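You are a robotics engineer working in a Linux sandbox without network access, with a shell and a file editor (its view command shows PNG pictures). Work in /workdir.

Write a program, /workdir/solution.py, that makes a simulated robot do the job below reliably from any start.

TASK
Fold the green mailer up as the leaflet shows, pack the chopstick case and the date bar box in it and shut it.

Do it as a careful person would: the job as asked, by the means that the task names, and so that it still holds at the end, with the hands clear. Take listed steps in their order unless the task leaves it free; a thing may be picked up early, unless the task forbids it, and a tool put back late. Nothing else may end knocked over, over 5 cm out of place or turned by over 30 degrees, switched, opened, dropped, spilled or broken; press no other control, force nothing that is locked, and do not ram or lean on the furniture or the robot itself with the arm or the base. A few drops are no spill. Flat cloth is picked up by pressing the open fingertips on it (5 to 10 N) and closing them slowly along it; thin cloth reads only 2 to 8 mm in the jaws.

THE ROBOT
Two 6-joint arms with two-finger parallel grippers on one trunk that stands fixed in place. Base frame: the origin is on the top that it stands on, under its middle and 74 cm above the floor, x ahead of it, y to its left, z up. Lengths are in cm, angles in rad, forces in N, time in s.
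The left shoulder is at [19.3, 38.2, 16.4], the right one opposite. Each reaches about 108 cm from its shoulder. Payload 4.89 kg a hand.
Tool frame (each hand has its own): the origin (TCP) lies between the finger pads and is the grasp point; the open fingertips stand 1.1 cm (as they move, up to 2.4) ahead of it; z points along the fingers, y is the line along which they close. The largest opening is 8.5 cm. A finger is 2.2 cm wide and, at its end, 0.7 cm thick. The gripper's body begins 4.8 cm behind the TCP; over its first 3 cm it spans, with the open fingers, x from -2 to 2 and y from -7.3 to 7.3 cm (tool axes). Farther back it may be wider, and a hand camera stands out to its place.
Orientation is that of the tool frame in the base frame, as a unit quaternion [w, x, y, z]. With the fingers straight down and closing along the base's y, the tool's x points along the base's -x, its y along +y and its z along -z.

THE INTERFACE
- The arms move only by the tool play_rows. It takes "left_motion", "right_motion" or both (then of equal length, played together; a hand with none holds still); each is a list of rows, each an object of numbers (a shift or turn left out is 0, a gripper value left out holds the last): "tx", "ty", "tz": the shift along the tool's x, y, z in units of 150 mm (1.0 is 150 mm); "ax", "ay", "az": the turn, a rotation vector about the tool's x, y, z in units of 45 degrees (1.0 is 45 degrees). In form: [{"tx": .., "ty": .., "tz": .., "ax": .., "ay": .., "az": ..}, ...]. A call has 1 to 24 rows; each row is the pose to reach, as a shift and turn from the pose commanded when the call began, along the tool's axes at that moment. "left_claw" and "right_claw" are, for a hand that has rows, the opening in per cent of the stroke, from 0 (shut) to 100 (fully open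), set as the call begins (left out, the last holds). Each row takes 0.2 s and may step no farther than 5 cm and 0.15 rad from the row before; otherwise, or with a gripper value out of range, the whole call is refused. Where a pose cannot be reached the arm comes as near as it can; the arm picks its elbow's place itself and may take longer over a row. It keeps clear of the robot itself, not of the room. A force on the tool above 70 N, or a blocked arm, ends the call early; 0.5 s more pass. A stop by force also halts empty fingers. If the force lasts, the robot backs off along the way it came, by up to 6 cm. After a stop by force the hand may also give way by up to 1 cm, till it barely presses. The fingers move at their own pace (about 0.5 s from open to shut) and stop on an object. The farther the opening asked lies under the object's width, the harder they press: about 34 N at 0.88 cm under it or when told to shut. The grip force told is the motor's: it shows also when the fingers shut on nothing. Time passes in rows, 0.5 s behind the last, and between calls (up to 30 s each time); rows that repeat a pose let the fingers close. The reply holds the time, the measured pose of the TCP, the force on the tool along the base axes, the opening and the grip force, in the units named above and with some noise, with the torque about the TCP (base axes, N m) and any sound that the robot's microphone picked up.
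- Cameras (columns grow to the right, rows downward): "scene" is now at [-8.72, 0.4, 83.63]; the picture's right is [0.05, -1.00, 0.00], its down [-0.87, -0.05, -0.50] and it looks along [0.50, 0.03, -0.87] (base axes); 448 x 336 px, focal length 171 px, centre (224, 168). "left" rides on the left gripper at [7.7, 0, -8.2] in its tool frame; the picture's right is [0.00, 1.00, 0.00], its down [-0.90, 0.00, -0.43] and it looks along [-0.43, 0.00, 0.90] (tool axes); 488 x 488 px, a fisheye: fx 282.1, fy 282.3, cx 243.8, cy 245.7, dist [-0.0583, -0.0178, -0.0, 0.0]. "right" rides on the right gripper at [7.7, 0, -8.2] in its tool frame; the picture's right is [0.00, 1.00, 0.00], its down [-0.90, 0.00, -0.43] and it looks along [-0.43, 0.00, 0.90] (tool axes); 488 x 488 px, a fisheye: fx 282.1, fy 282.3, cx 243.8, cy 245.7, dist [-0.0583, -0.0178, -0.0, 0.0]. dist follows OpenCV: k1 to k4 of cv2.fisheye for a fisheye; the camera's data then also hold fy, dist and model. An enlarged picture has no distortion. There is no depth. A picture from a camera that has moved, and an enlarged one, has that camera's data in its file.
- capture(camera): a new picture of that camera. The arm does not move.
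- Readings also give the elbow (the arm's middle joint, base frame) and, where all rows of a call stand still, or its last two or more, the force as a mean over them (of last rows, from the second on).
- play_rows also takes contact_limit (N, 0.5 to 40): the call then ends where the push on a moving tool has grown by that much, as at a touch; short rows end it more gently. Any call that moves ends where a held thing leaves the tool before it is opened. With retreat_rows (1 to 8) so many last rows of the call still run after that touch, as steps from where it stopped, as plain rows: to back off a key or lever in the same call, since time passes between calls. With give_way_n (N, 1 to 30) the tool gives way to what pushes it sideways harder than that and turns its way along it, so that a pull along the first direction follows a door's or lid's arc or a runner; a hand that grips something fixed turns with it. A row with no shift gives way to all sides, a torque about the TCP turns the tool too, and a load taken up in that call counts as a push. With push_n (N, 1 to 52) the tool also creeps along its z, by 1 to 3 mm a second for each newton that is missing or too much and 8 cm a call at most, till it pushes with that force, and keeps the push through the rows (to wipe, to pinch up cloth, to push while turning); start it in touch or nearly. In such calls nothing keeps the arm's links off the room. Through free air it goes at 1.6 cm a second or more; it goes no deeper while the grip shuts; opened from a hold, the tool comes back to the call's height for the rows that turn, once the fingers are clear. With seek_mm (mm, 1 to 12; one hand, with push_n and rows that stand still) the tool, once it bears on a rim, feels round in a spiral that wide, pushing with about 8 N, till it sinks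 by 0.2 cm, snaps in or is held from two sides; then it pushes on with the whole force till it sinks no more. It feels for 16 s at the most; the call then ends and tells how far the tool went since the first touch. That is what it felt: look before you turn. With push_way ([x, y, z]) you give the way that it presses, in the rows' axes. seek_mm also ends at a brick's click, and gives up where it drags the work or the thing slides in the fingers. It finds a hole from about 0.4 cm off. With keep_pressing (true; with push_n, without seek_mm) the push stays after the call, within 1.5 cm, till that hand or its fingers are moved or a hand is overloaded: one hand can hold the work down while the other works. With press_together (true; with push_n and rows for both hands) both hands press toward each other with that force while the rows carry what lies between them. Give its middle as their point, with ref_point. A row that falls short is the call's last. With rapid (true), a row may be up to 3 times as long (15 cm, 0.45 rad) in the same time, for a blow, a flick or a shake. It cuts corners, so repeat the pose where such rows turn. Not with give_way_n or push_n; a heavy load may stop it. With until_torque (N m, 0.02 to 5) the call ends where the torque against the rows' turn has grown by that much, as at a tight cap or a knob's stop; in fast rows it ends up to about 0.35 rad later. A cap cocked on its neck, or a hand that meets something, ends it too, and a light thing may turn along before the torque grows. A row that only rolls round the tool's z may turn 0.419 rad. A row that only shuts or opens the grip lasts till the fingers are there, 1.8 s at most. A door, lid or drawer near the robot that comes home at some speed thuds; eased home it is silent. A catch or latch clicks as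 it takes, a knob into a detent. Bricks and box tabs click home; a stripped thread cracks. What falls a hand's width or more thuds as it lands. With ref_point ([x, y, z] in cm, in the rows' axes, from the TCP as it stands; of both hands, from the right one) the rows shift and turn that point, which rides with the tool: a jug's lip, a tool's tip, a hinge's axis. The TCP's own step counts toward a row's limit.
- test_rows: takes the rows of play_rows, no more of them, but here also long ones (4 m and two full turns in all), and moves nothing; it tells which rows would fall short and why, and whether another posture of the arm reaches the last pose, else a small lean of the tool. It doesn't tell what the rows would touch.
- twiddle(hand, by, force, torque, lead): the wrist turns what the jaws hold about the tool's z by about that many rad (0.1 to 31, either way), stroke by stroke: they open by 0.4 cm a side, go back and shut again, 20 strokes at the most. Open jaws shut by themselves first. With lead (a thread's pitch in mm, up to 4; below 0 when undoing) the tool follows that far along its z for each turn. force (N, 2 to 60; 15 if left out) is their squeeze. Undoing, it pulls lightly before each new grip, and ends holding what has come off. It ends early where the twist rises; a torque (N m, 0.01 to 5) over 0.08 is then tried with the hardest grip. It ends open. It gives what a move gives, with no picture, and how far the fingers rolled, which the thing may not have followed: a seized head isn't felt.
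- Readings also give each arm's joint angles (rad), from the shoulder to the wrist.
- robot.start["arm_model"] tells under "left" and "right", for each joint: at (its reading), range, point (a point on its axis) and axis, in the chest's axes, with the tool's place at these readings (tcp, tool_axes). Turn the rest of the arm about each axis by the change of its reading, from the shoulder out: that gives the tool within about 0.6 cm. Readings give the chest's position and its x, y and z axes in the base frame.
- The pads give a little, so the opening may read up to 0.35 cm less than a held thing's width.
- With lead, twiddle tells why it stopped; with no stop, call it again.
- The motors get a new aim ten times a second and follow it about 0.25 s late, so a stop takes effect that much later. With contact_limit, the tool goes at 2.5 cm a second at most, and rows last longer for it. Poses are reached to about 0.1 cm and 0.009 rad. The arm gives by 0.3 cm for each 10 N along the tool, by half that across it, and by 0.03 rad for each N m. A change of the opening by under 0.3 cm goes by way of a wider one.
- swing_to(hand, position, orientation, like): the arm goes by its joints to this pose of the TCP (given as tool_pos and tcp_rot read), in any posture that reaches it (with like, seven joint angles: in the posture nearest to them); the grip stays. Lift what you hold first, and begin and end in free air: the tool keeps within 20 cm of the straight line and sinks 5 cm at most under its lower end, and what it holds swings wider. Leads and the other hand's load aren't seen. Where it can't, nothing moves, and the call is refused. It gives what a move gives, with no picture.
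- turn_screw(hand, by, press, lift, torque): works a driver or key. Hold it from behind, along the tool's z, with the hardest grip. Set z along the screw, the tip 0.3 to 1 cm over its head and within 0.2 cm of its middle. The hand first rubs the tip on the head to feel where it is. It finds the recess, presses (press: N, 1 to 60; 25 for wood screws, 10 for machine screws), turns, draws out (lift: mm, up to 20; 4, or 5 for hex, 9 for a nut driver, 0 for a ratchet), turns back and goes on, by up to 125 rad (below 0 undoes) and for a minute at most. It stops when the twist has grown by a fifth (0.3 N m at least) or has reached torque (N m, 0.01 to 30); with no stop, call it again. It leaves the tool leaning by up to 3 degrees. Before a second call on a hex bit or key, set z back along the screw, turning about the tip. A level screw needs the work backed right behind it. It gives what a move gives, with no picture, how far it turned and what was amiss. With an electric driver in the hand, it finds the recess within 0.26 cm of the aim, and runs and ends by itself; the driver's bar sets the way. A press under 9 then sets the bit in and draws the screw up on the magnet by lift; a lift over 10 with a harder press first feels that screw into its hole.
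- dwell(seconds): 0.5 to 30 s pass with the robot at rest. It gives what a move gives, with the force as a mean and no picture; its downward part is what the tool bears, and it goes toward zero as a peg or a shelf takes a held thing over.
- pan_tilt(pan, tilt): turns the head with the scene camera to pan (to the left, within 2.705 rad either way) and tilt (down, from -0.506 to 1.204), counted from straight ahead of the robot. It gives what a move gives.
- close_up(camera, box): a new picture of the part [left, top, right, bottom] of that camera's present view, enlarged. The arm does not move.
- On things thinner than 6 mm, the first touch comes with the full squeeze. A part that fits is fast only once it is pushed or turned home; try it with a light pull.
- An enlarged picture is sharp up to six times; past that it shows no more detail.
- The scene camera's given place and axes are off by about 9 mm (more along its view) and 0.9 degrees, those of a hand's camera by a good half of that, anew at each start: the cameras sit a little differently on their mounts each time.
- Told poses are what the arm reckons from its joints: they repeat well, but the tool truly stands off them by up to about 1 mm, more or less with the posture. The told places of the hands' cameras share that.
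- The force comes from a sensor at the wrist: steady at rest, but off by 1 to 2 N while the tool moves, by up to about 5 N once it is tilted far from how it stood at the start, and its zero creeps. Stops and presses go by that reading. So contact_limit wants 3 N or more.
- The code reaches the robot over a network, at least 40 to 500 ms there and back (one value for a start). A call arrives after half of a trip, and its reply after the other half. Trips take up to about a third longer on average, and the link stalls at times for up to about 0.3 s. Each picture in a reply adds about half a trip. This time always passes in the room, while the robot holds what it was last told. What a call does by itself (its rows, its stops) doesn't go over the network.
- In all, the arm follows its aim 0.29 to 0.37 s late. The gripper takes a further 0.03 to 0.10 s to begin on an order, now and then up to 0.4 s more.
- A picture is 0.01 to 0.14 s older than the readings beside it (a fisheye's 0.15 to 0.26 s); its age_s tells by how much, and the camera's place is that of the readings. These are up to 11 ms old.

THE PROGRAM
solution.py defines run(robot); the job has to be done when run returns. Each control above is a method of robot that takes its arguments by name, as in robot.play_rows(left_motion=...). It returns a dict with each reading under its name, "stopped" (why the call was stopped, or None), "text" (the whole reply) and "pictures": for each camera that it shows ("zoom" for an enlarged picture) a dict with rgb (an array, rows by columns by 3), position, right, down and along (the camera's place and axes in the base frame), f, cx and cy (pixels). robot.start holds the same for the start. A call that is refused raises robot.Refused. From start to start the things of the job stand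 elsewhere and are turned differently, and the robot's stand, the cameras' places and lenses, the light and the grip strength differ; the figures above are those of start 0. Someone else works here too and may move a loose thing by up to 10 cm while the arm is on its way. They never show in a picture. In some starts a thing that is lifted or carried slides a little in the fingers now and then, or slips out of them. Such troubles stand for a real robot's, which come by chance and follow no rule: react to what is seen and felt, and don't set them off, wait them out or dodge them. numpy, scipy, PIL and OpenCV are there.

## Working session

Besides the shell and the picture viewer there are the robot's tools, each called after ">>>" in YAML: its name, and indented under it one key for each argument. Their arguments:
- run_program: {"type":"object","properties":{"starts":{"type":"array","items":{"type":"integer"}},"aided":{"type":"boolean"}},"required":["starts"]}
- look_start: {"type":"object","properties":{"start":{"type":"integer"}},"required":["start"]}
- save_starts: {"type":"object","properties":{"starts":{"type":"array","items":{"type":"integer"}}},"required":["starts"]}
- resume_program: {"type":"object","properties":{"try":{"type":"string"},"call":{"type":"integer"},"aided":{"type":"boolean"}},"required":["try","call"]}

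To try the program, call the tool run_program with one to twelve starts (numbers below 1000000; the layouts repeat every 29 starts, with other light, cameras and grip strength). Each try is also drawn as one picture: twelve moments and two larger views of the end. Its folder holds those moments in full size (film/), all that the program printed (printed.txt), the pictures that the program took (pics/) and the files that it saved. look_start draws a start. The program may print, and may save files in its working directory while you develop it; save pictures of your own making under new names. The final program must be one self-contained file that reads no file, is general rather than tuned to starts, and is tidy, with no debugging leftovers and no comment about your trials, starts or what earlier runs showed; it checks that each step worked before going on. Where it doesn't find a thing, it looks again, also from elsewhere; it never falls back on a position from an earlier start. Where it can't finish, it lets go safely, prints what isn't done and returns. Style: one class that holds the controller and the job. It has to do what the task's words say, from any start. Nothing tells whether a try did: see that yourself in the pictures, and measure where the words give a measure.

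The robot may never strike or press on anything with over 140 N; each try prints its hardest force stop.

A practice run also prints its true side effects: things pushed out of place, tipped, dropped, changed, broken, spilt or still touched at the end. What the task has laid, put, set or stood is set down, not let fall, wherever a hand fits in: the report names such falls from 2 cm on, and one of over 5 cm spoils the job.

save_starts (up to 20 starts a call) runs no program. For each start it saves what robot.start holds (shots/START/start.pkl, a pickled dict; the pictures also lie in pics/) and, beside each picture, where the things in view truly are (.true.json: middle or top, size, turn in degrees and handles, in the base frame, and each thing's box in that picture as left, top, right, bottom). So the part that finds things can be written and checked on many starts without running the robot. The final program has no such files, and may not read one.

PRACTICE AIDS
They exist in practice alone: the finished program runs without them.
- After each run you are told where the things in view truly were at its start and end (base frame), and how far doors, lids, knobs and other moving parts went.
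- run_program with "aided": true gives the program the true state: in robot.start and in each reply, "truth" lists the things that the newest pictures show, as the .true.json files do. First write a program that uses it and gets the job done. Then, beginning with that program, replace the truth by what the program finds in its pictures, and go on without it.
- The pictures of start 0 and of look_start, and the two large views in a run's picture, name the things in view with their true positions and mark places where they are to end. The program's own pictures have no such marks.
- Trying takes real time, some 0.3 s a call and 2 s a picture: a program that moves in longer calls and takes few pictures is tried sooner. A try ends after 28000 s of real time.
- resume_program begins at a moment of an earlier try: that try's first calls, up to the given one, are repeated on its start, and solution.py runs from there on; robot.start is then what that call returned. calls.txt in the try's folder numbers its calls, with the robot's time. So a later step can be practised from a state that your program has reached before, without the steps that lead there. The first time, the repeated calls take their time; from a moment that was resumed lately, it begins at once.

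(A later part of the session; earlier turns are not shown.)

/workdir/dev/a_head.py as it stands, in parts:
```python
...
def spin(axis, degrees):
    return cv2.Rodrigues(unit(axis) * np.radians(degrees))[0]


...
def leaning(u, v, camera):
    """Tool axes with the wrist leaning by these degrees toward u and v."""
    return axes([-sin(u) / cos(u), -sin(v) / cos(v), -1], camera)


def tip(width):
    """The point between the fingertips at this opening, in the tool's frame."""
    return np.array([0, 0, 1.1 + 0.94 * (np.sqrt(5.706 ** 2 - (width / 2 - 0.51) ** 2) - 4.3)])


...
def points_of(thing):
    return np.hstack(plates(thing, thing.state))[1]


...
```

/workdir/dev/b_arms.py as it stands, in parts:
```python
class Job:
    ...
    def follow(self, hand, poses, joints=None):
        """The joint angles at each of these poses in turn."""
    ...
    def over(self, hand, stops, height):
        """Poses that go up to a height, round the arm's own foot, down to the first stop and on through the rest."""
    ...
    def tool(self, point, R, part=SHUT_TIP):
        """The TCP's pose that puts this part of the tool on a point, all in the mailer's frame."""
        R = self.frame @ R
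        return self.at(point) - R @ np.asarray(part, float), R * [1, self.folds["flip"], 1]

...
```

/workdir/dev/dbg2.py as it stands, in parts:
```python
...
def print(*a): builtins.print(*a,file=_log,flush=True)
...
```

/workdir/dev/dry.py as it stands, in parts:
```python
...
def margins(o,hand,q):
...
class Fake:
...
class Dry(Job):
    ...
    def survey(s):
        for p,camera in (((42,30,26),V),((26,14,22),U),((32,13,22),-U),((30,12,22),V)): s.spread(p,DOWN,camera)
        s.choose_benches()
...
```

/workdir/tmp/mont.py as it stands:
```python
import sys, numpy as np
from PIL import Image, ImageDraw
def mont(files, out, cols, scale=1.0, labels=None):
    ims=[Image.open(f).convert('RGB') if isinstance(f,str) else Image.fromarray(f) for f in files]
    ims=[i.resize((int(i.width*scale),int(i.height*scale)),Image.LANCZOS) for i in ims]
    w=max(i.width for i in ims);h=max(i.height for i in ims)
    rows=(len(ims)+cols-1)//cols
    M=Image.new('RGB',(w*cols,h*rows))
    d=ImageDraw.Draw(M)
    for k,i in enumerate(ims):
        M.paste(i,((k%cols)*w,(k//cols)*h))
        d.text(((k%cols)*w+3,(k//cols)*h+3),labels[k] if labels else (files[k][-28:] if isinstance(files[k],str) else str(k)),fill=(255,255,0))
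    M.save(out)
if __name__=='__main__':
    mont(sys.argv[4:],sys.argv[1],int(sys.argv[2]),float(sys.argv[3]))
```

>>> run_program:
  starts: [45,46,56,47,41]
  aided: true

```text
start 45: the program ran to its end; ended at 834 s after 429 calls; force stops 0; side effects: none; picture: runs/044_start45/film.png
truly, at the start (base frame, cm): green mailer middle [21.5, 2.3, 0.2], turned 72.0 degrees; chopstick case middle [13.5, -28.6, 1.0], turned -35.0 degrees; green mailer inside top [21.1, 2.4, 0.3], turned 72.0 degrees; date bar box middle [32.9, 35.9, 1.0], turned 33.0 degrees; green mailer right front ear middle [34.7, 11.4, 0.2], turned to -0.0 degrees (shut 90.0, open 0.0); green mailer right inner wall middle [28.1, 22.2, 0.2], turned to 0.0 degrees (shut 90.0, open 0.0); green mailer front wall middle [30.8, -0.8, 0.2], turned to 0.0 degrees (shut 90.0, open 0.0); green mailer right wall top middle [27.0, 18.8, 0.2], turned to 0.0 degrees (shut 90.0, open 0.0); green mailer left front ear middle [26.6, -13.0, 0.2], turned to -0.0 degrees (shut 90.0, open 0.0); green mailer right outer wall middle [25.8, 15.3, 0.2], turned to 0.0 degrees (shut 90.0, open 0.0)
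truly, at the end (base frame, cm): green mailer right wall top middle [31.9, 10.2, 6.8], turned to 91.6 degrees (shut 90.0, open 0.0); green mailer left wall top middle [31.6, -9.8, 6.8], turned to 91.4 degrees (shut 90.0, open 0.0); green mailer left front ear middle [35.4, -9.9, 3.6], turned to 89.5 degrees (shut 90.0, open 0.0); green mailer right front ear middle [35.7, 10.1, 3.6], turned to 89.5 degrees (shut 90.0, open 0.0); green mailer right outer wall middle [31.9, 10.5, 3.5], turned to 89.6 degrees (shut 90.0, open 0.0); green mailer right lid wing middle [31.9, 9.5, 4.1], turned to 88.1 degrees (shut 90.0, open 0.0); green mailer left outer wall middle [31.6, -10.2, 3.5], turned to 89.6 degrees (shut 90.0, open 0.0); green mailer left lid wing middle [31.6, -9.1, 4.1], turned to 88.1 degrees (shut 90.0, open 0.0); green mailer right inner wall middle [31.9, 9.9, 3.5], turned to 88.8 degrees (shut 90.0, open 0.0); green mailer left inner wall middle [31.6, -9.5, 3.5], turned to 89.0 degrees (shut 90.0, open 0.0); green mailer lid middle [31.7, 0.2, 6.6], turned to 91.4 degrees (shut 90.0, open 0.0); green mailer front wall middle [38.5, 0.1, 3.5], turned to 85.0 degrees (shut 90.0, open 0.0); green mailer tuck flap middle [37.9, 0.1, 3.4], turned to 88.0 degrees (shut 90.0, open 0.0); green mailer back wall middle [25.4, 0.3, 3.5], turned to 90.7 degrees (shut 90.0, open 0.0)
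truly, parts that move: green mailer right front ear turns from 90 (shut) to 0 (open) degrees: -0 at the start, -11.3 to 158.7 on the way, 89.5 at the end; green mailer right inner wall turns from 90 (shut) to 0 (open) degrees: 0 at the start, 0 to 154.2 on the way, 88.8 at the end; green mailer front wall turns from 90 (shut) to 0 (open) degrees: 0 at the start, 0 to 140.4 on the way, 85 at the end; green mailer right wall top turns from 90 (shut) to 0 (open) degrees: 0 at the start, 0 to 96.8 on the way, 91.6 at the end; green mailer left front ear turns from 90 (shut) to 0 (open) degrees: -0 at the start, -11.3 to 159.7 on the way, 89.5 at the end; green mailer right outer wall turns from 90 (shut) to 0 (open) degrees: 0 at the start, -0.1 to 90.5 on the way, 89.6 at the end; green mailer right back ear turns from 90 (shut) to 0 (open) degrees: 0 at the start, 0 to 159.9 on the way, 89.6 at the end; green mailer left inner wall turns from 90 (shut) to 0 (open) degrees: 0 at the start, 0 to 154.2 on the way, 89 at the end

start 46: the program ran to its end; ended at 233 s after 175 calls; force stops 0; side effects: none; picture: runs/044_start46/film.png
truly, at the start (base frame, cm): green mailer middle [28.4, -8.7, 0.2], turned 64.0 degrees; chopstick case middle [18.8, -42.3, 1.0], turned 93.0 degrees; green mailer inside top [28.0, -8.5, 0.3], turned 64.0 degrees; date bar box middle [3.2, 21.0, 1.0], turned -24.0 degrees; green mailer right front ear middle [42.6, -1.3, 0.2], turned to -0.0 degrees (shut 90.0, open 0.0); green mailer right outer wall middle [34.3, 3.7, 0.2], turned to 0.0 degrees (shut 90.0, open 0.0); green mailer right wall top middle [36.0, 7.0, 0.2], turned to 0.0 degrees (shut 90.0, open 0.0); green mailer right inner wall middle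 [37.5, 10.2, 0.2], turned to 0.0 degrees (shut 90.0, open 0.0); green mailer front wall middle [37.1, -12.9, 0.2], turned to 0.0 degrees (shut 90.0, open 0.0); green mailer right back ear middle [25.3, 7.1, 0.2], turned to 0.0 degrees (shut 90.0, open 0.0); green mailer back wall middle [19.6, -4.4, 0.2], turned to -0.0 degrees (shut 90.0, open 0.0); green mailer left front ear middle [31.4, -24.5, 0.2], turned to -0.0 degrees (shut 90.0, open 0.0); green mailer left outer wall middle [22.4, -21.0, 0.2], turned to 0.0 degrees (shut 90.0, open 0.0); green mailer right lid wing middle [16.0, 10.4, 0.2], turned to 0.0 degrees (shut 90.0, open 0.0)
truly, at the end (base frame, cm): green mailer middle [28.4, -8.7, 0.2], turned 64.0 degrees; chopstick case middle [11.2, -39.5, 1.0], turned 84.0 degrees; green mailer inside top [28.0, -8.5, 0.3], turned 64.0 degrees; date bar box middle [28.9, 34.9, 1.0], turned 0.0 degrees; green mailer left front ear middle [31.4, -24.5, 0.2], turned to -0.0 degrees (shut 90.0, open 0.0); green mailer front wall middle [37.1, -12.9, 0.2], turned to 0.0 degrees (shut 90.0, open 0.0); green mailer right inner wall middle [37.5, 10.2, 0.2], turned to 0.0 degrees (shut 90.0, open 0.0); green mailer right wall top middle [36.0, 7.0, 0.2], turned to 0.0 degrees (shut 90.0, open 0.0); green mailer left outer wall middle [22.4, -21.0, 0.2], turned to 0.0 degrees (shut 90.0, open 0.0); green mailer left wall top middle [20.8, -24.3, 0.2], turned to 0.0 degrees (shut 90.0, open 0.0); green mailer right outer wall middle [34.3, 3.7, 0.2], turned to 0.0 degrees (shut 90.0, open 0.0); green mailer right back ear middle [25.3, 7.1, 0.2], turned to 0.0 degrees (shut 90.0, open 0.0); green mailer left inner wall middle [19.2, -27.6, 0.2], turned to 0.0 degrees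 (shut 90.0, open 0.0); green mailer right front ear middle [42.6, -1.3, 0.2], turned to -0.0 degrees (shut 90.0, open 0.0); green mailer left back ear middle [14.1, -16.0, 0.2], turned to 0.0 degrees (shut 90.0, open 0.0); green mailer right lid wing middle [16.0, 10.4, 0.2], turned to 0.0 degrees (shut 90.0, open 0.0)
truly, parts that move: green mailer right front ear turns from 90 (shut) to 0 (open) degrees: -0 at the start, -0 to -0 on the way, -0 at the end; green mailer right outer wall turns from 90 (shut) to 0 (open) degrees: 0 at the start, 0 to 0 on the way, 0 at the end; green mailer right wall top turns from 90 (shut) to 0 (open) degrees: 0 at the start, 0 to 0 on the way, 0 at the end; green mailer right inner wall turns from 90 (shut) to 0 (open) degrees: 0 at the start, 0 to 0 on the way, 0 at the end; green mailer front wall turns from 90 (shut) to 0 (open) degrees: 0 at the start, 0 to 0 on the way, 0 at the end; green mailer right back ear turns from 90 (shut) to 0 (open) degrees: 0 at the start, 0 to 0 on the way, 0 at the end; green mailer back wall turns from 90 (shut) to 0 (open) degrees: -0 at the start, -0 to -0 on the way, -0 at the end; green mailer left front ear turns from 90 (shut) to 0 (open) degrees: -0 at the start, -0 to -0 on the way, -0 at the end

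start 56: the program ran to its end; ended at 769 s after 452 calls; force stops 0; side effects: none; picture: runs/044_start56/film.png
truly, at the start (base frame, cm): green mailer middle [28.6, -5.1, 0.2], turned 67.0 degrees; chopstick case middle [28.5, -36.7, 1.0], turned 162.0 degrees; green mailer inside top [28.2, -5.0, 0.3], turned 67.0 degrees; date bar box middle [1.4, 19.9, 1.0], turned 26.0 degrees; green mailer right front ear middle [42.5, 2.9, 0.2], turned to -0.0 degrees (shut 90.0, open 0.0); green mailer right inner wall middle [36.8, 14.2, 0.2], turned to 0.0 degrees (shut 90.0, open 0.0); green mailer right wall top middle [35.4, 10.9, 0.2], turned to 0.0 degrees (shut 90.0, open 0.0); green mailer right outer wall middle [34.0, 7.5, 0.2], turned to 0.0 degrees (shut 90.0, open 0.0); green mailer front wall middle [37.5, -8.9, 0.2], turned to 0.0 degrees (shut 90.0, open 0.0)
truly, at the end (base frame, cm): green mailer left wall top middle [32.6, -9.9, 6.9], turned to 90.6 degrees (shut 90.0, open 0.0); green mailer right wall top middle [32.7, 10.1, 6.9], turned to 90.8 degrees (shut 90.0, open 0.0); green mailer left front ear middle [36.4, -9.9, 3.6], turned to 89.5 degrees (shut 90.0, open 0.0); green mailer right front ear middle [36.5, 10.1, 3.6], turned to 89.5 degrees (shut 90.0, open 0.0); green mailer left outer wall middle [32.6, -10.2, 3.5], turned to 89.6 degrees (shut 90.0, open 0.0); green mailer right outer wall middle [32.7, 10.5, 3.5], turned to 89.6 degrees (shut 90.0, open 0.0); green mailer left lid wing middle [31.9, -9.2, 4.1], turned to 88.1 degrees (shut 90.0, open 0.0); green mailer right lid wing middle [32.0, 9.4, 4.1], turned to 88.1 degrees (shut 90.0, open 0.0); green mailer left inner wall middle [32.6, -9.6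, 3.5], turned to 89.7 degrees (shut 90.0, open 0.0); green mailer right inner wall middle [32.7, 9.8, 3.5], turned to 89.5 degrees (shut 90.0, open 0.0); green mailer lid middle [32.0, 0.1, 6.6], turned to 96.4 degrees (shut 90.0, open 0.0); green mailer front wall middle [39.3, 0.1, 3.5], turned to 85.1 degrees (shut 90.0, open 0.0); green mailer tuck flap middle [38.5, 0.1, 3.4], turned to 82.6 degrees (shut 90.0, open 0.0); green mailer back wall middle [26.0, 0.1, 3.5], turned to 85.7 degrees (shut 90.0, open 0.0)
truly, parts that move: green mailer right front ear turns from 90 (shut) to 0 (open) degrees: -0 at the start, -10.4 to 159.6 on the way, 89.5 at the end; green mailer right inner wall turns from 90 (shut) to 0 (open) degrees: 0 at the start, 0 to 154.2 on the way, 89.5 at the end; green mailer right wall top turns from 90 (shut) to 0 (open) degrees: 0 at the start, 0 to 95 on the way, 90.8 at the end; green mailer right outer wall turns from 90 (shut) to 0 (open) degrees: 0 at the start, 0 to 90.4 on the way, 89.6 at the end; green mailer front wall turns from 90 (shut) to 0 (open) degrees: 0 at the start, 0 to 140 on the way, 85.1 at the end; green mailer left front ear turns from 90 (shut) to 0 (open) degrees: -0 at the start, -10.4 to 159.1 on the way, 89.5 at the end; green mailer left wall top turns from 90 (shut) to 0 (open) degrees: 0 at the start, -0.1 to 95 on the way, 90.6 at the end; green mailer left inner wall turns from 90 (shut) to 0 (open) degrees: 0 at the start, 0 to 154.2 on the way, 89.7 at the end

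start 47: the program ran to its end; ended at 741 s after 436 calls; force stops 0; side effects: none; picture: runs/044_start47/film.png
truly, at the start (base frame, cm): green mailer middle [28.6, -6.3, 0.2], turned 125.0 degrees; chopstick case middle [33.9, -60.1, 1.0], turned 35.0 degrees; green mailer inside top [28.2, -6.5, 0.3], turned 125.0 degrees; date bar box middle [14.2, 24.2, 1.0], turned 177.0 degrees; green mailer left front ear middle [43.8, -11.4, 0.2], turned to -0.0 degrees (shut 90.0, open 0.0); green mailer front wall middle [36.6, -0.7, 0.2], turned to 0.0 degrees (shut 90.0, open 0.0); green mailer left outer wall middle [36.4, -17.5, 0.2], turned to 0.0 degrees (shut 90.0, open 0.0); green mailer left wall top middle [38.5, -20.6, 0.2], turned to 0.0 degrees (shut 90.0, open 0.0); green mailer right front ear middle [29.1, 9.8, 0.2], turned to -0.0 degrees (shut 90.0, open 0.0); green mailer left inner wall middle [40.6, -23.5, 0.2], turned to 0.0 degrees (shut 90.0, open 0.0); green mailer right outer wall middle [20.8, 5.0, 0.2], turned to 0.0 degrees (shut 90.0, open 0.0); green mailer left back ear middle [28.0, -22.3, 0.2], turned to 0.0 degrees (shut 90.0, open 0.0); green mailer back wall middle [20.6, -11.9, 0.2], turned to -0.0 degrees (shut 90.0, open 0.0); green mailer right wall top middle [18.7, 8.0, 0.2], turned to 0.0 degrees (shut 90.0, open 0.0); green mailer right inner wall middle [16.6, 11.0, 0.2], turned to 0.0 degrees (shut 90.0, open 0.0); green mailer right back ear middle [13.3, -1.2, 0.2], turned to 0.0 degrees (shut 90.0, open 0.0)
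truly, at the end (base frame, cm): green mailer right wall top middle [32.1, 9.8, 6.8], turned to 91.1 degrees (shut 90.0, open 0.0); green mailer left wall top middle [31.8, -10.2, 6.8], turned to 91.4 degrees (shut 90.0, open 0.0); green mailer right front ear middle [35.9, 9.8, 3.6], turned to 89.5 degrees (shut 90.0, open 0.0); green mailer right outer wall middle [32.1, 10.2, 3.5], turned to 89.6 degrees (shut 90.0, open 0.0); green mailer left outer wall middle [31.8, -10.5, 3.5], turned to 89.6 degrees (shut 90.0, open 0.0); green mailer right lid wing middle [31.8, 9.1, 4.1], turned to 88.1 degrees (shut 90.0, open 0.0); green mailer left lid wing middle [31.6, -9.5, 4.1], turned to 88.1 degrees (shut 90.0, open 0.0); green mailer right inner wall middle [32.1, 9.5, 3.5], turned to 89.3 degrees (shut 90.0, open 0.0); green mailer left inner wall middle [31.8, -9.9, 3.5], turned to 89.0 degrees (shut 90.0, open 0.0); green mailer lid middle [31.7, -0.2, 6.6], turned to 92.5 degrees (shut 90.0, open 0.0); green mailer front wall middle [38.6, -0.3, 3.5], turned to 85.1 degrees (shut 90.0, open 0.0); green mailer back wall middle [25.5, -0.1, 3.5], turned to 89.6 degrees (shut 90.0, open 0.0)
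truly, parts that move: green mailer left front ear turns from 90 (shut) to 0 (open) degrees: -0 at the start, -11.9 to 160.2 on the way, 89.5 at the end; green mailer front wall turns from 90 (shut) to 0 (open) degrees: 0 at the start, 0 to 140.7 on the way, 85.1 at the end; green mailer left outer wall turns from 90 (shut) to 0 (open) degrees: 0 at the start, -0.1 to 90.5 on the way, 89.6 at the end; green mailer left wall top turns from 90 (shut) to 0 (open) degrees: 0 at the start, 0 to 97 on the way, 91.4 at the end; green mailer right front ear turns from 90 (shut) to 0 (open) degrees: -0 at the start, -11.9 to 159.2 on the way, 89.5 at the end; green mailer left inner wall turns from 90 (shut) to 0 (open) degrees: 0 at the start, 0 to 154.2 on the way, 89 at the end; green mailer right outer wall turns from 90 (shut) to 0 (open) degrees: 0 at the start, -0.1 to 90.5 on the way, 89.6 at the end; green mailer left back ear turns from 90 (shut) to 0 (open) degrees: 0 at the start, 0 to 158.5 on the way, 89.6 at the end

start 41: the program ran to its end; ended at 803 s after 368 calls; force stops 3, the hardest at 110 N; side effects: none; picture: runs/044_start41/film.png
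truly, at the start (base frame, cm): green mailer middle [24.9, 0.6, 0.2], turned 83.0 degrees; chopstick case middle [3.7, -27.5, 1.0], turned 166.0 degrees; green mailer inside top [24.5, 0.7, 0.3], turned 83.0 degrees; date bar box middle [29.0, 41.9, 1.0], turned 20.0 degrees; green mailer right front ear middle [36.0, 12.2, 0.2], turned to -0.0 degrees (shut 90.0, open 0.0); green mailer right inner wall middle [27.4, 21.5, 0.2], turned to 0.0 degrees (shut 90.0, open 0.0); green mailer right wall top middle [27.0, 17.9, 0.2], turned to 0.0 degrees (shut 90.0, open 0.0); green mailer right outer wall middle [26.5, 14.2, 0.2], turned to 0.0 degrees (shut 90.0, open 0.0)
truly, at the end (base frame, cm): green mailer middle [29.8, 0.1, 0.2], turned 87.0 degrees; chopstick case middle [28.9, -35.0, 1.0], turned -180.0 degrees; green mailer inside top [29.4, 0.1, 0.3], turned 87.0 degrees; date bar box middle [29.0, 41.9, 1.0], turned 20.0 degrees; green mailer right lid wing middle [23.4, 12.1, 13.2], turned to 1.0 degrees (shut 90.0, open 0.0); green mailer left lid wing middle [22.2, -11.2, 13.2], turned to 0.0 degrees (shut 90.0, open 0.0); green mailer right wall top middle [30.5, 14.7, 5.7], turned to 30.3 degrees (shut 90.0, open 0.0); green mailer right inner wall middle [30.4, 11.5, 6.6], turned to 89.2 degrees (shut 90.0, open 0.0); green mailer left wall top middle [29.3, -9.9, 6.9], turned to 79.7 degrees (shut 90.0, open 0.0); green mailer tuck flap middle [22.3, 0.5, 22.3], turned to -0.0 degrees (shut 90.0, open 0.0); green mailer right front ear middle [34.0, 9.8, 3.6], turned to 92.9 degrees (shut 90.0, open 0.0); green mailer right outer wall middle [30.4, 12.5, 2.8], turned to 51.4 degrees (shut 90.0, open 0.0); green mailer left outer wall middle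 [29.3, -10.2, 3.5], turned to 89.6 degrees (shut 90.0, open 0.0); green mailer left inner wall middle [29.4, -9.5, 3.7], turned to 99.6 degrees (shut 90.0, open 0.0); green mailer lid middle [22.8, 0.4, 13.1], turned to -0.4 degrees (shut 90.0, open 0.0); green mailer front wall middle [36.5, -0.2, 3.5], turned to 85.8 degrees (shut 90.0, open 0.0)
truly, parts that move: green mailer right front ear turns from 90 (shut) to 0 (open) degrees: -0 at the start, -11.8 to 160.5 on the way, 92.9 at the end; green mailer right inner wall turns from 90 (shut) to 0 (open) degrees: 0 at the start, 0 to 154.2 on the way, 89.2 at the end; green mailer right wall top turns from 90 (shut) to 0 (open) degrees: 0 at the start, -0.1 to 70.1 on the way, 30.3 at the end; green mailer right outer wall turns from 90 (shut) to 0 (open) degrees: 0 at the start, -0.1 to 90.5 on the way, 51.4 at the end; green mailer left front ear turns from 90 (shut) to 0 (open) degrees: -0 at the start, -11.8 to 160.3 on the way, 89.5 at the end; green mailer left inner wall turns from 90 (shut) to 0 (open) degrees: 0 at the start, 0 to 154.2 on the way, 99.6 at the end; green mailer left wall top turns from 90 (shut) to 0 (open) degrees: 0 at the start, -0.2 to 88.1 on the way, 79.7 at the end; green mailer left outer wall turns from 90 (shut) to 0 (open) degrees: 0 at the start, -0.1 to 90.4 on the way, 89.6 at the end
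```

```bash
cd /workdir; c(){ sed -e 's/: /:/g' -e "s/'//g" -e 's/, /,/g' -e 's/  */ /g' -e 's/\[ /[/g' -e 's/ \]/]/g' | grep -v -E "left the tool|stops so far" | cut -c1-${1:-170}; }; grep -E "ITEM|shove|plan" runs/044_start46/log.txt | c | sed -n 5,16p; echo; sed -n '/^-- 4 done/,$p' runs/044_start41/log.txt | c 150 | head -60
```

```text
 plan yellow left [1. 0.] 25 0
ITEM5 t=56 red find 1.00 18.7 -42.2 93 err -0.11 0.12 -0.4 [(0,8),(0,0),(42,0)]
 shove red [0.36 -7.99] [0.8 -8.87]
ITEM6 t=78 red find 0.00 6.8 -38.3 19 err -4.36 1.23 -65.1 [(0,8),(0,0),(4,4)]
ITEM7 t=82 red find 0.50 11.1 -37.3 80 err -0.13 2.21 -4.2 [(0,14),(0,0),(11,11)]
ITEM8 t=86 red find 0.00 8.6 -37.9 42 err -2.59 1.61 -41.8 [(0,8),(0,0),(9,5)]
ITEM10 t=111 yellow find 1.00 28.8 34.9 -0 err -0.05 0.02 -0.1 [(35,0),(49,0),(0,0)]
 plan yellow left [1. -0.] 25 0
ITEM11 t=116 red find 0.00 8.5 -38.3 46 err -2.71 1.20 -38.1 [(0,6),(0,0),(10,1)]
ITEM12 t=120 red find 0.46 11.2 -37.1 82 err 0.03 2.39 -1.9 [(0,12),(0,0),(13,15)]
ITEM13 t=125 red find 0.00 8.7 -37.9 43 err -2.54 1.58 -41.1 [(0,8),(0,0),(9,4)]
ITEM15 t=149 yellow find 1.00 28.9 34.9 0 err -0.05 -0.00 0.2 [(33,1),(49,0),(0,0)]

-- 4 done t=350.5
steady l [6.5 -0.1 0.3] F [5. 2. 20.] w 7.33
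pried off -0.08 twist 0 r [-22.1 -0. 5.8] F [-8. 4. 11.] w 0.0
pried off 0.06 twist 0 r [-15.2 0. 6.3] F [-4. 0. 3.] w 0.0
LOOK12 t=416 29.7 -0.2 88.1 err [-0.01 0.05]0.1 ag 1.00 [(249,0),(151,0),(65,0)] front:86/82 back:37/ fe+:108/93 be+:100/88 fe-:101/93 be-:92/86 o-:48
-- 5 done t=416.3
ear up l [10.1 2.5 0.5] F [5. 4. 26.] w 0.27
shut r [-10. 2.7 3.6] F [4. 1. -2.] w 0.92
 !! heard click,click
pushed 1.2 click,click r [-10. 2.5 2.2] F [-3. 6. 39.] w 0.95
LOOK13 t=493 29.8 -0.3 87.8 err [-0.07 0.07]-0.2 ag 0.99 [(142,2),(139,0),(72,0)] front:88/ back:89/ fe+:108/93 be+:100/88 fe-:101/90 o-:92/90 
-- 6 done t=492.6
steady r [-10. -1.5 4.2] F [-0. -5. 17.] w 0.95
pried off -0.06 twist 0 l [22.2 -0.1 5.6] F [7. 1. 7.] w 0.0
pried off 0.02 twist 0 l [15.1 -0.1 6.2] F [2. 1. -0.] w 0.0
LOOK14 t=564 29.7 -0.3 88.0 err [0.02 0.13]-0.0 ag 0.97 [(106,3),(97,0),(76,0)] front:87/ back:88/ fe+:108/93 be+:100/88 o+:48/48 i+:86/90 fe-:101/90 
-- 7 done t=563.5
steady r [-10. -1.5 4.2] F [-0. -5. 17.] w 0.95
shut l [10. 2.6 3.5] F [-2. 0. -2.] w 0.92
pushed 0.7 l [9.9 2.1 2.] F [6. 7. 52.] w 1.45
Starting a step again:a side walls tabs have not clicked home
TROUBLE t=640 [roll_side:1129,must:263]
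 l [10. -3.6 9.2] F [4. 1. -2.] w 2.57
 r [-10.1 -5. 12.4] F [1. 1. 0.] w 2.48
 t=640 err [-0.08 0.13]-0.0 fe+:86 t+:35 i+:81 fe-:90 
LOOK15 t=657 29.6 -0.1 87.6 err [0.08 0.22]-0.4 ag 0.98 [(100,2),(100,0),(86,0)] front:87/85 back:88/ fe+:108/86 o+:53/52 t+:11/35 i+:86/81 fe-:101/90
steady r [-10. -1.5 4.2] F [-1. -3. 20.] w 0.95
STOP stopped in row 1 (left hand):the force on the tool passed its limit at 79 N (the readings are from after the 
Starting a step again:a move of the left hand was cut short
TROUBLE t=681 [roll_side:1109,reach:413,go:389,must:263]
 l [12.4 2.2 6.1] F [4. 2. 7.] w 8.57
 r [-10. -1.4 4.2] F [2. 1. -1.] w 0.95
 t=681 err [-0.02 0.21]-0.4 fe+:93 t+:27 i+:92 
LOOK16 t=699 29.6 -0.0 87.5 err [0.06 0.22]-0.5 ag 0.98 [(101,2),(106,0),(85,0)] front:88/86 back:88/ fe+:108/93 o+:54/52 t+:11/31 
steady r [-10. -1.5 4.2] F [-1. -4. 17.] w 0.95
STOP stopped in row 1 (left hand):the force on the tool passed its limit at 95 N (the readings are from after the 
Starting a step again:a move of the left hand was cut short
TROUBLE t=723 [roll_side:1109,reach:413,go:389,must:263]
 l [12.6 2.3 6.1] F [-4. 5. 27.] w 8.64
 r [-10. -1.5 4.2] F [-0. -2. 2.] w 0.95
 t=723 err [-0.04 0.22]0.5 fe+:96 t+:28 i+:92 
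LOOK17 t=741 29.6 0.1 87.2 err [0.06 0.18]0.2 ag 0.98 [(101,2),(104,0),(81,0)] front:88/86 back:88/ fe+:108/93 o+:53/52 t+:11/30 
steady r [-10. -1.5 4.1] F [0. -5. 17.] w 0.95
STOP stopped in row 1 (left hand):the force on the tool passed its limit at 110 N (the readings are from after the
Starting a step again:a move of the left hand was cut short
TROUBLE t=764 [roll_side:1109,reach:413,go:389,must:263]
 l [12.3 2.4 6.1] F [3. 2. 6.] w 8.6
 r [-10. -1.5 4.1] F [1. -0. 0.] w 0.95
 t=764 err [-0.04 0.18]0.2 fe+:100 t+:27 i+:92 t-:81 i-:100 
LOOK18 t=783 29.6 0.2 87.1 err [0.06 0.19]0.1 ag 0.98 [(105,2),(104,0),(84,0)] front:88/86 back:88/ fe+:108/93 o+:53/51 t+:11/30 t-:85/80 
Stopped because a step failed again and again. Not done:roll a side wall over its ears; pack the date bar box; pack the chopstick case; fold the flap;
TROUBLE t=790 [do:1329,do:1287,must:263]
 l [18.2 -7.4 16.6] F [1. 1. 0.] w 0.0
 r [-17.6 -9.2 16.6] F [-0. 1. 1.] w 0.0
 t=790 err [0.06 0.19]0.1 fe+:93 t+:30 t-:80 i-:100 
END t=802
```

```bash
cd /workdir && c(){ sed -e 's/: /:/g' -e "s/'//g" -e 's/, /,/g' -e 's/  */ /g' -e 's/\[ /[/g' -e 's/ \]/]/g' | grep -v -E "left the tool|stops so far" | cut -c1-${1:-170}; }; for k in 45 47 56; do echo == $k; grep -E -B1 -A1 "^(Starting|GLANCE)" runs/044_start$k/log.txt | grep -v "^--$" | c 130; done; sed -n '/^-- 8 done/,$p' runs/044_start56/log.txt | c 190
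```

```text
== 45
ITEM19 t=604 red hover 1.00 25.0 -37.1 142 err 0.05 0.00 0.3 [(27,0)]
Starting a step again:the chopstick case has slipped out of the jaws
TROUBLE t=614 [pack:796,reach:409,go:389,play:376,check_loads:351]
-- 12 done t=790.7
GLANCE t=797 ag 1.00 moved 0.5 err [-0.02 -0.24]0.0 [(79,0)] t+:85/94 t-:85/94 i-:95/86
flap r [0. -1.8 12.1] F [-0. -4. 0.] w 5.17
== 47
-- 12 done t=683.7
GLANCE t=689 ag 0.64 moved 1.7 err [0.03 -1.6]-0.5 [(82,46)] flap:73/55 t+:85/94 i+:95/86 t-:85/94 i-:95/86
Starting a step again:the mailer has moved
TROUBLE t=689 [tuck_flap:1228,reach:408,glance:583,must:263]
== 56
 !! right hand out of reach,approached as far as the arm can row 10 (row 10:the arm would meet the robots body; short by 0.3 cm an
Starting a step again:a move of the right hand was cut short
TROUBLE t=524 [pack:796,reach:409,go:389,must:263]
 !! right hand out of reach,approached as far as the arm can row 3 (row 3:the arm would meet the robots body; short by 0.0 cm and 
Starting a step again:a move of the right hand was cut short
TROUBLE t=574 [pack:796,reach:409,go:389,must:263]
-- 8 done t=457.5
ITEM15 t=462 yellow find 1.00 28.4 34.9 -0 err -0.32 -0.08 -0.1 [(29,1),(49,0),(0,0)]
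 plan yellow left [1. -0.] 25 0
ITEM16 t=467 yellow hover 0.90 28.8 35.0 0 err 0.06 -0.03 0.1 [(18,2)]
ITEM17 t=484 yellow inside 1.00 29.8 0.1 84 err 0.01 -0.06 -0.2 [(46,0)]
LOOK18 t=505 29.4 0.3 84.7 err [0.09 0.17]-1.3 ag 0.96 [(108,1),(73,0),(74,3)] front:88/85 back:88/ fe+:99/90 be+:101/90 t+:85/79 i+:95/100 fe-:98/90 be-:99/90 t-:85/76 i-:95/103 d [-0. 3.2 
-- 9 done t=505.0
ITEM19 t=510 red find 1.00 28.8 -36.7 162 err 0.26 -0.00 0.1 [(37,0),(0,0),(61,0)]
 plan red right [0.95 -0.31] 25 0
ITEM20 t=515 red hover 1.00 28.5 -36.7 162 err -0.03 0.03 -0.1 [(33,0)]
 !! right hand out of reach,approached as far as the arm can row 10 (row 10:the arm would meet the robots body; short by 0.3 cm and 0.035 rad)
Starting a step again:a move of the right hand was cut short
TROUBLE t=524 [pack:796,reach:409,go:389,must:263]
 l [38.4 -5.9 21.9] F [-0. 0. -1.] w 0.0
 r [-22.3 -4. 4.1] F [-1. 1. -0.] w 3.4
 t=524 err [0.09 0.17]-1.3 i+:100 fe-:90 be-:90 t-:76 i-:103 d [-0. 3.2 1.3] 0
 !! right hand out of reach,approached as far as the arm can row 1 (row 1:the arm would meet the robots body; short by 3.3 cm and 0.0 rad)
LOOK21 t=541 29.4 0.4 84.9 err [0.17 0.22]-1.1 ag 0.94 [(94,4),(87,0),(88,6)] front:88/85 back:89/88 fe+:99/90 t+:85/79 i+:95/100 fe-:98/90 t-:85/76 i-:95/103 d [-0.1 3.1 1.3] 0
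ITEM22 t=551 red inside 0.00 22.4 -6.6 0 err -9.00 15.79 -87.0 [(0,28)]
ITEM23 t=555 red find 1.00 31.4 -22.3 87 err -0.05 0.06 -0.2 [(43,0),(0,0),(42,0)]
 plan red right [0.06 1.] 25 0
ITEM24 t=562 red hover 1.00 31.6 -22.5 87 err 0.17 -0.08 0.1 [(22,0)]
 !! right hand out of reach,approached as far as the arm can row 3 (row 3:the arm would meet the robots body; short by 0.0 cm and 0.052 rad)
Starting a step again:a move of the right hand was cut short
TROUBLE t=574 [pack:796,reach:409,go:389,must:263]
 l [38.3 -6. 21.9] F [-0. 0. -1.] w 0.0
 r [-22. -4. 4.] F [-0. 1. -0.] w 3.4
 t=574 err [0.17 0.22]-1.1 i+:100 fe-:90 be-:90 t-:76 i-:103 d [-0.1 3.1 1.3] 0
 !! right hand out of reach,approached as far as the arm can row 1 (row 1:the arm would meet the robots body; short by 3.2 cm and 0.0 rad)
LOOK25 t=591 29.4 0.4 85.0 err [0.16 0.25]-1.0 ag 0.90 [(94,3),(87,0),(88,10)] front:87/85 back:89/88 fe+:99/90 t+:85/79 i+:95/100 fe-:98/90 t-:85/76 i-:95/103 d [-0.1 3.1 1.3] 0
ITEM26 t=601 red inside 0.00 22.4 -6.6 0 err -9.03 15.38 -88.0 [(0,28)]
ITEM27 t=605 red find 1.00 31.4 -22.0 87 err -0.02 0.04 -0.7 [(43,0),(0,0),(42,0)]
 plan red right [0.05 1.] 25 0
ITEM28 t=612 red hover 1.00 31.6 -22.1 88 err 0.15 -0.09 -0.3 [(26,0)]
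touched r [-0.1 -0.7 3.3] F [-1. 0. 2.] w 3.4
ITEM29 t=634 red inside 0.90 30.6 0.5 86 err 0.21 0.45 -0.6 [(36,4)]
LOOK30 t=644 29.2 0.2 83.8 err [0.01 0.16]-1.2 ag 0.94 [(101,6),(74,0),(67,3)] front:88/85 back:88/ fe+:99/90 be+:101/90 t+:85/79 i+:95/100 fe-:98/90 be-:99/90 t-:85/76 i-:95/103 c [-0.1 -1.
-- 10 done t=643.6
LOOK31 t=682 35.5 0.2 90.0 err [0.18 -0.]-0.0 ag 0.84 [(130,0),(80,6),(92,17)] front:88/85 back:87/88 lid:0/1 flap:53/54 fe+:99/90 t+:85/77 i+:95/102 fe-:98/90 t-:85/76 i-:95/103 c [-0.2 -1.
-- 11 done t=681.6
creased l [12. -0.8 9.5] F [-2. 3. 7.] w 0.37
 r [-11.9 -0.8 9.4] F [-0. 6. 9.] w 0.37
 t=706 err [0.2 0.3]0.0 lid:75 fe+:90 t+:95 i+:86 fe-:90 o-:90 t-:95 i-:86 d [-0.1 2.7 1.3] -1
wings in l [9. 1.4 13.4] F [2. 0. -3.] w 0.28
 r [-8.9 1.4 13.4] F [-4. 2. -0.] w 0.28
 t=715 err [-0.2 0.5]-1.0 lid:22 fe+:90 w+:97 t+:94 i+:86 fe-:90 w-:95 t-:94 i-:86 d [0.3 2.5 1.3] 1
lid down l [9. -0.8 10.7] F [0. 0. -3.] w 0.28
 r [-9. -0.8 10.8] F [-2. 3. 2.] w 0.32
 t=720 err [-0.2 0.4]-1.0 tilt 1 lid:48 fe+:90 w+:95 t+:94 i+:86 fe-:90 w-:93 t-:94 i-:86 d [0.3 2.5 1.4] 0 tilt1
LOOK32 t=732 31.0 0.2 90.3 err [0.06 0.02]0.3 ag 0.96 [(98,0),(110,0),(85,4)] front:88/85 back:86/85 lid:46/47 fe+:99/90 w+:87/88 t+:85/94 i+:95/86 fe-:98/90 w-:86/88 t-:85/94 i-:95/86 d [0.
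-- 12 done t=732.0
flap r [0.1 -1.8 11.9] F [1. -3. 3.] w 5.04
 t=746 lid:55 flap:106 t+:94 i+:86 t-:94 i-:86 c [-0.1 -1.4 1.3] -1
press r [0.1 -6.4 6.6] F [-2. 3. 12.] w 5.08
LOOK33 t=768 32.6 0.0 89.5 ag 0.85 [(73,0),(80,0),(63,11)] front:89/85 back:86/86 lid:88/96 flap:89/83 fe+:99/90 t+:85/91 i+:95/90 fe-:98/90 t-:85/91 i-:95/90 c [0.1 -1.3 1.3] 0
-- 13 done t=768.4
END t=768
```

```bash
cd /workdir && c(){ sed -e 's/: /:/g' -e "s/'//g" -e 's/, /,/g' -e 's/  */ /g' -e 's/\[ /[/g' -e 's/ \]/]/g' -e 's/ [fb]e[+-]:[0-9/]*//g' -e 's/ [tio][+-]:[0-9/]*//g' | grep -v -E "left the tool|stops so far|^--|^ r |^ l " | cut -c1-${1:-170}; }; for k in 45 47; do echo == $k; sed -n '/^-- 10 done/,$p' runs/044_start$k/log.txt | c 150; done; python3 tmp/mont.py tmp/m.png 2 1 runs/044_start46/film/0[345]_*.png runs/044_start46/film/11_*.png
```

```text
== 45
LOOK26 t=735 33.3 0.2 90.0 err [0.16 0.05]-0.0 ag 0.95 [(127,0),(87,0),(91,5)] front:100/85 back:90/89 lid:-2/0 flap:61/55 c [-0.1 -1.4 1.3] 0 d [0. 3
creased l [11.9 -0.9 9.5] F [-2. -0. 15.] w 0.68
 t=762 err [0.1 -0.2]0.0 lid:73 flap:55 w+:-10 w-:-10 c [0. -1.7 1.3] 0 d [-0. 3. 1.3] 0
wings in l [8.9 1.4 13.4] F [-1. 0. 1.] w 0.3
 t=772 err [0. -0.2]-1.0 lid:17 flap:55 w+:96 w-:95 c [0.2 -1.7 1.3] 1 d [0.2 3.1 1.3] 1
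lid down l [9. -0.8 10.7] F [1. -2. 4.] w 0.27
 t=777 err [-0.1 -0.2]-1.0 flap:55 w+:94 w-:93 c [0.2 -1.6 1.3] 1 d [0.2 3.1 1.3] 1
LOOK27 t=791 30.1 0.2 90.8 err [0.14 0.24]-0.2 ag 1.00 [(99,0),(107,0),(91,0)] front:102/ back:92/91 lid:40/42 flap:61/55 w+:87/88 w-:86/88 c [-0.1 -2
GLANCE t=797 ag 1.00 moved 0.5 err [-0.02 -0.24]0.0 [(79,0)]
flap r [0. -1.8 12.1] F [-0. -4. 0.] w 5.17
 t=807 err [0.24 -0.27]0.8 tilt 1 lid:49 flap:105 c [-0.2 -1.6 1.3] 0 tilt1
press r [-0. -6.4 6.6] F [-1. 3. 11.] w 5.21
LOOK28 t=833 31.7 0.0 89.3 err [-0.16 0.12]0.3 ag 1.00 [(83,0),(84,0),(76,0)] front:102/85 back:90/91 lid:87/91 flap:96/88 c [0.3 -1.9 1.3] 0
END t=833
== 47
LOOK26 t=632 35.6 -0.1 90.1 err [-0.01 0.08]0.1 ag 1.00 [(102,0),(102,0),(86,0)] front:88/85 back:87/88 lid:3/0 flap:73/55 c [0.1 -1.6 1.3] 0 d [0.1 3
creased l [11.9 -0.9 9.4] F [-4. 4. 10.] w 0.64
 t=657 err [-0. -0.]0.0 lid:74 flap:55 w+:-9 w-:-10 d [0.1 3.3 1.3] -1
wings in l [8.9 1.4 13.4] F [1. 2. 1.] w 0.32
 t=666 err [0.1 0.]1.0 lid:19 flap:55 w+:95 w-:97 d [-0. 3.3 1.3] -2
lid down l [9. -0.8 10.7] F [-0. 4. 4.] w 0.32
 t=671 err [0.1 -0.1]0.0 flap:55 w+:93 w-:94 d [-0. 3.3 1.3] -2
LOOK27 t=684 30.3 -0.1 89.5 err [-0.03 0.13]-0.5 ag 1.00 [(99,0),(113,0),(89,0)] front:88/86 back:91/89 lid:42/44 flap:73/55 w+:87/88 w-:84/88 d [0.1 
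GLANCE t=689 ag 0.64 moved 1.7 err [0.03 -1.6]-0.5 [(82,46)] flap:73/55
Starting a step again:the mailer has moved
TROUBLE t=689 [tuck_flap:1228,reach:408,glance:583,must:263]
 t=689 err [-0.03 0.13]-0.5 flap:55 c [0.2 -2.2 1.3] 0
STOP stopped in row 6 (left hand):the arm was blocked (upper arm on something outside); the commanded pose is now 
 !! the left upper arm leant on something,up to 106 N 
 !! hardest press of base,trunk or arm so far 103 N
 !! hardest press of base,trunk or arm so far 103 N
 !! hardest press of base,trunk or arm so far 103 N
 !! hardest press of base,trunk or arm so far 103 N
 !! hardest press of base,trunk or arm so far 103 N
LOOK28 t=701 30.3 -0.1 89.6 err [-0.05 0.14]-0.4 ag 1.00 [(102,0),(97,0),(109,0)] front:87/ back:90/89 lid:42/44 flap:55/55 c [0.2 -2.2 1.3] 0 d [0.1 
 !! hardest press of base,trunk or arm so far 103 N
 !! hardest press of base,trunk or arm so far 103 N
 !! hardest press of base,trunk or arm so far 103 N
 !! hardest press of base,trunk or arm so far 103 N
 !! hardest press of base,trunk or arm so far 103 N
 !! hardest press of base,trunk or arm so far 103 N
 !! hardest press of base,trunk or arm so far 103 N
flap r [-0.1 -1.7 12.1] F [-0. -5. 2.] w 5.12
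 t=718 err [-0.05 -0.16]0.6 lid:49 flap:106 w-:88 c [0.1 -1.9 1.3] 0 d [0. 3.4 1.3] -1
 !! hardest press of base,trunk or arm so far 103 N
 !! hardest press of base,trunk or arm so far 103 N
 !! hardest press of base,trunk or arm so far 103 N
 !! hardest press of base,trunk or arm so far 103 N
 !! hardest press of base,trunk or arm so far 103 N
 !! hardest press of base,trunk or arm so far 103 N
press r [0. -6.3 6.6] F [-1. 3. 12.] w 5.12
 !! hardest press of base,trunk or arm so far 103 N
 !! hardest press of base,trunk or arm so far 103 N
 !! hardest press of base,trunk or arm so far 103 N
 !! hardest press of base,trunk or arm so far 103 N
LOOK29 t=741 31.8 -0.1 89.2 err [0.07 0.07]0.2 ag 1.00 [(75,0),(84,0),(90,0)] front:89/85 back:90/90 lid:91/92 flap:90/87 c [0.1 -2.2 1.3] 0 d [-0. 3.
END t=741
```

View /workdir/runs/044_start46/film.png

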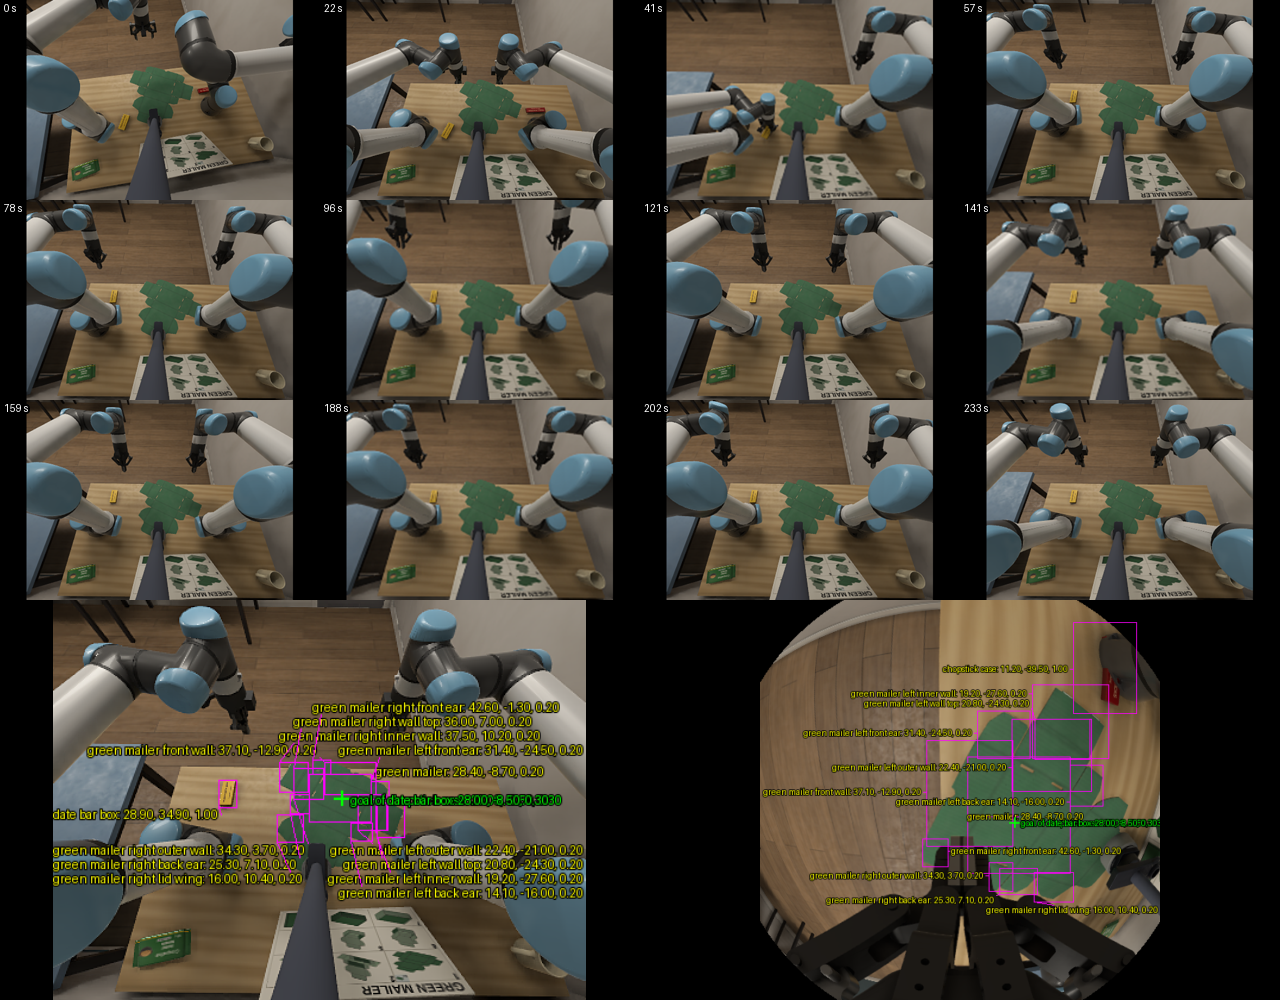

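```bash
cd /workdir && cat > tmp/p1.py <<'EOF'
exec(open('dev/dry.py').read())
r=Fake(4); b=Dry(r,4); b.survey()
for x in (28,30,33,35):
  out=[]
  for yaw in (83,90):
    b.folds.update(x=x,y=0,yaw=yaw); hand='right'; side=-1
    R=spin(U,-5)@leaning(25*side,0,-side*U)
    for u,v,z in ((22,-4,4),(20,-5.5,4),(20,-5.5,10.5),(20,-7,4)):
        pose=b.tool((u*side,v,z),R,tip(3.4)); q=b.follow(hand,b.over(hand,[pose],14))[-1]; out.append('%5.1f'%margins(b,hand,q)[0]['m'])
    out.append('|')
  print(x,*out)
import glob
for k in range(29):
    r=Fake(k); b=Dry(r,k); print(k,'%.0f'%points_of(b.mailer)[:,0].max(),end='; ')
EOF
python3 tmp/p1.py
```

```text
28  -2.4  -0.9   4.1   0.3 |   1.0   2.4   6.5   3.5 |
30  -1.0   0.7   5.1   1.7 |   2.4   3.9   7.6   5.0 |
33   1.3   2.9   6.7   4.1 |   4.7   6.2   9.4   7.3 |
35   2.8   4.5   7.9   5.6 |   6.2   7.7  10.6   8.9 |
0 40; 1 39; 2 41; 3 36; 4 40; 5 41; 6 40; 7 40; 8 41; 9 39; 10 37; 11 43; 12 39; 13 42; 14 40; 15 42; 16 38; 17 46; 18 47; 19 39; 20 40; 21 42; 22 43; 23 44; 24 40; 25 44; 26 35; 27 46; 28 41; 
```

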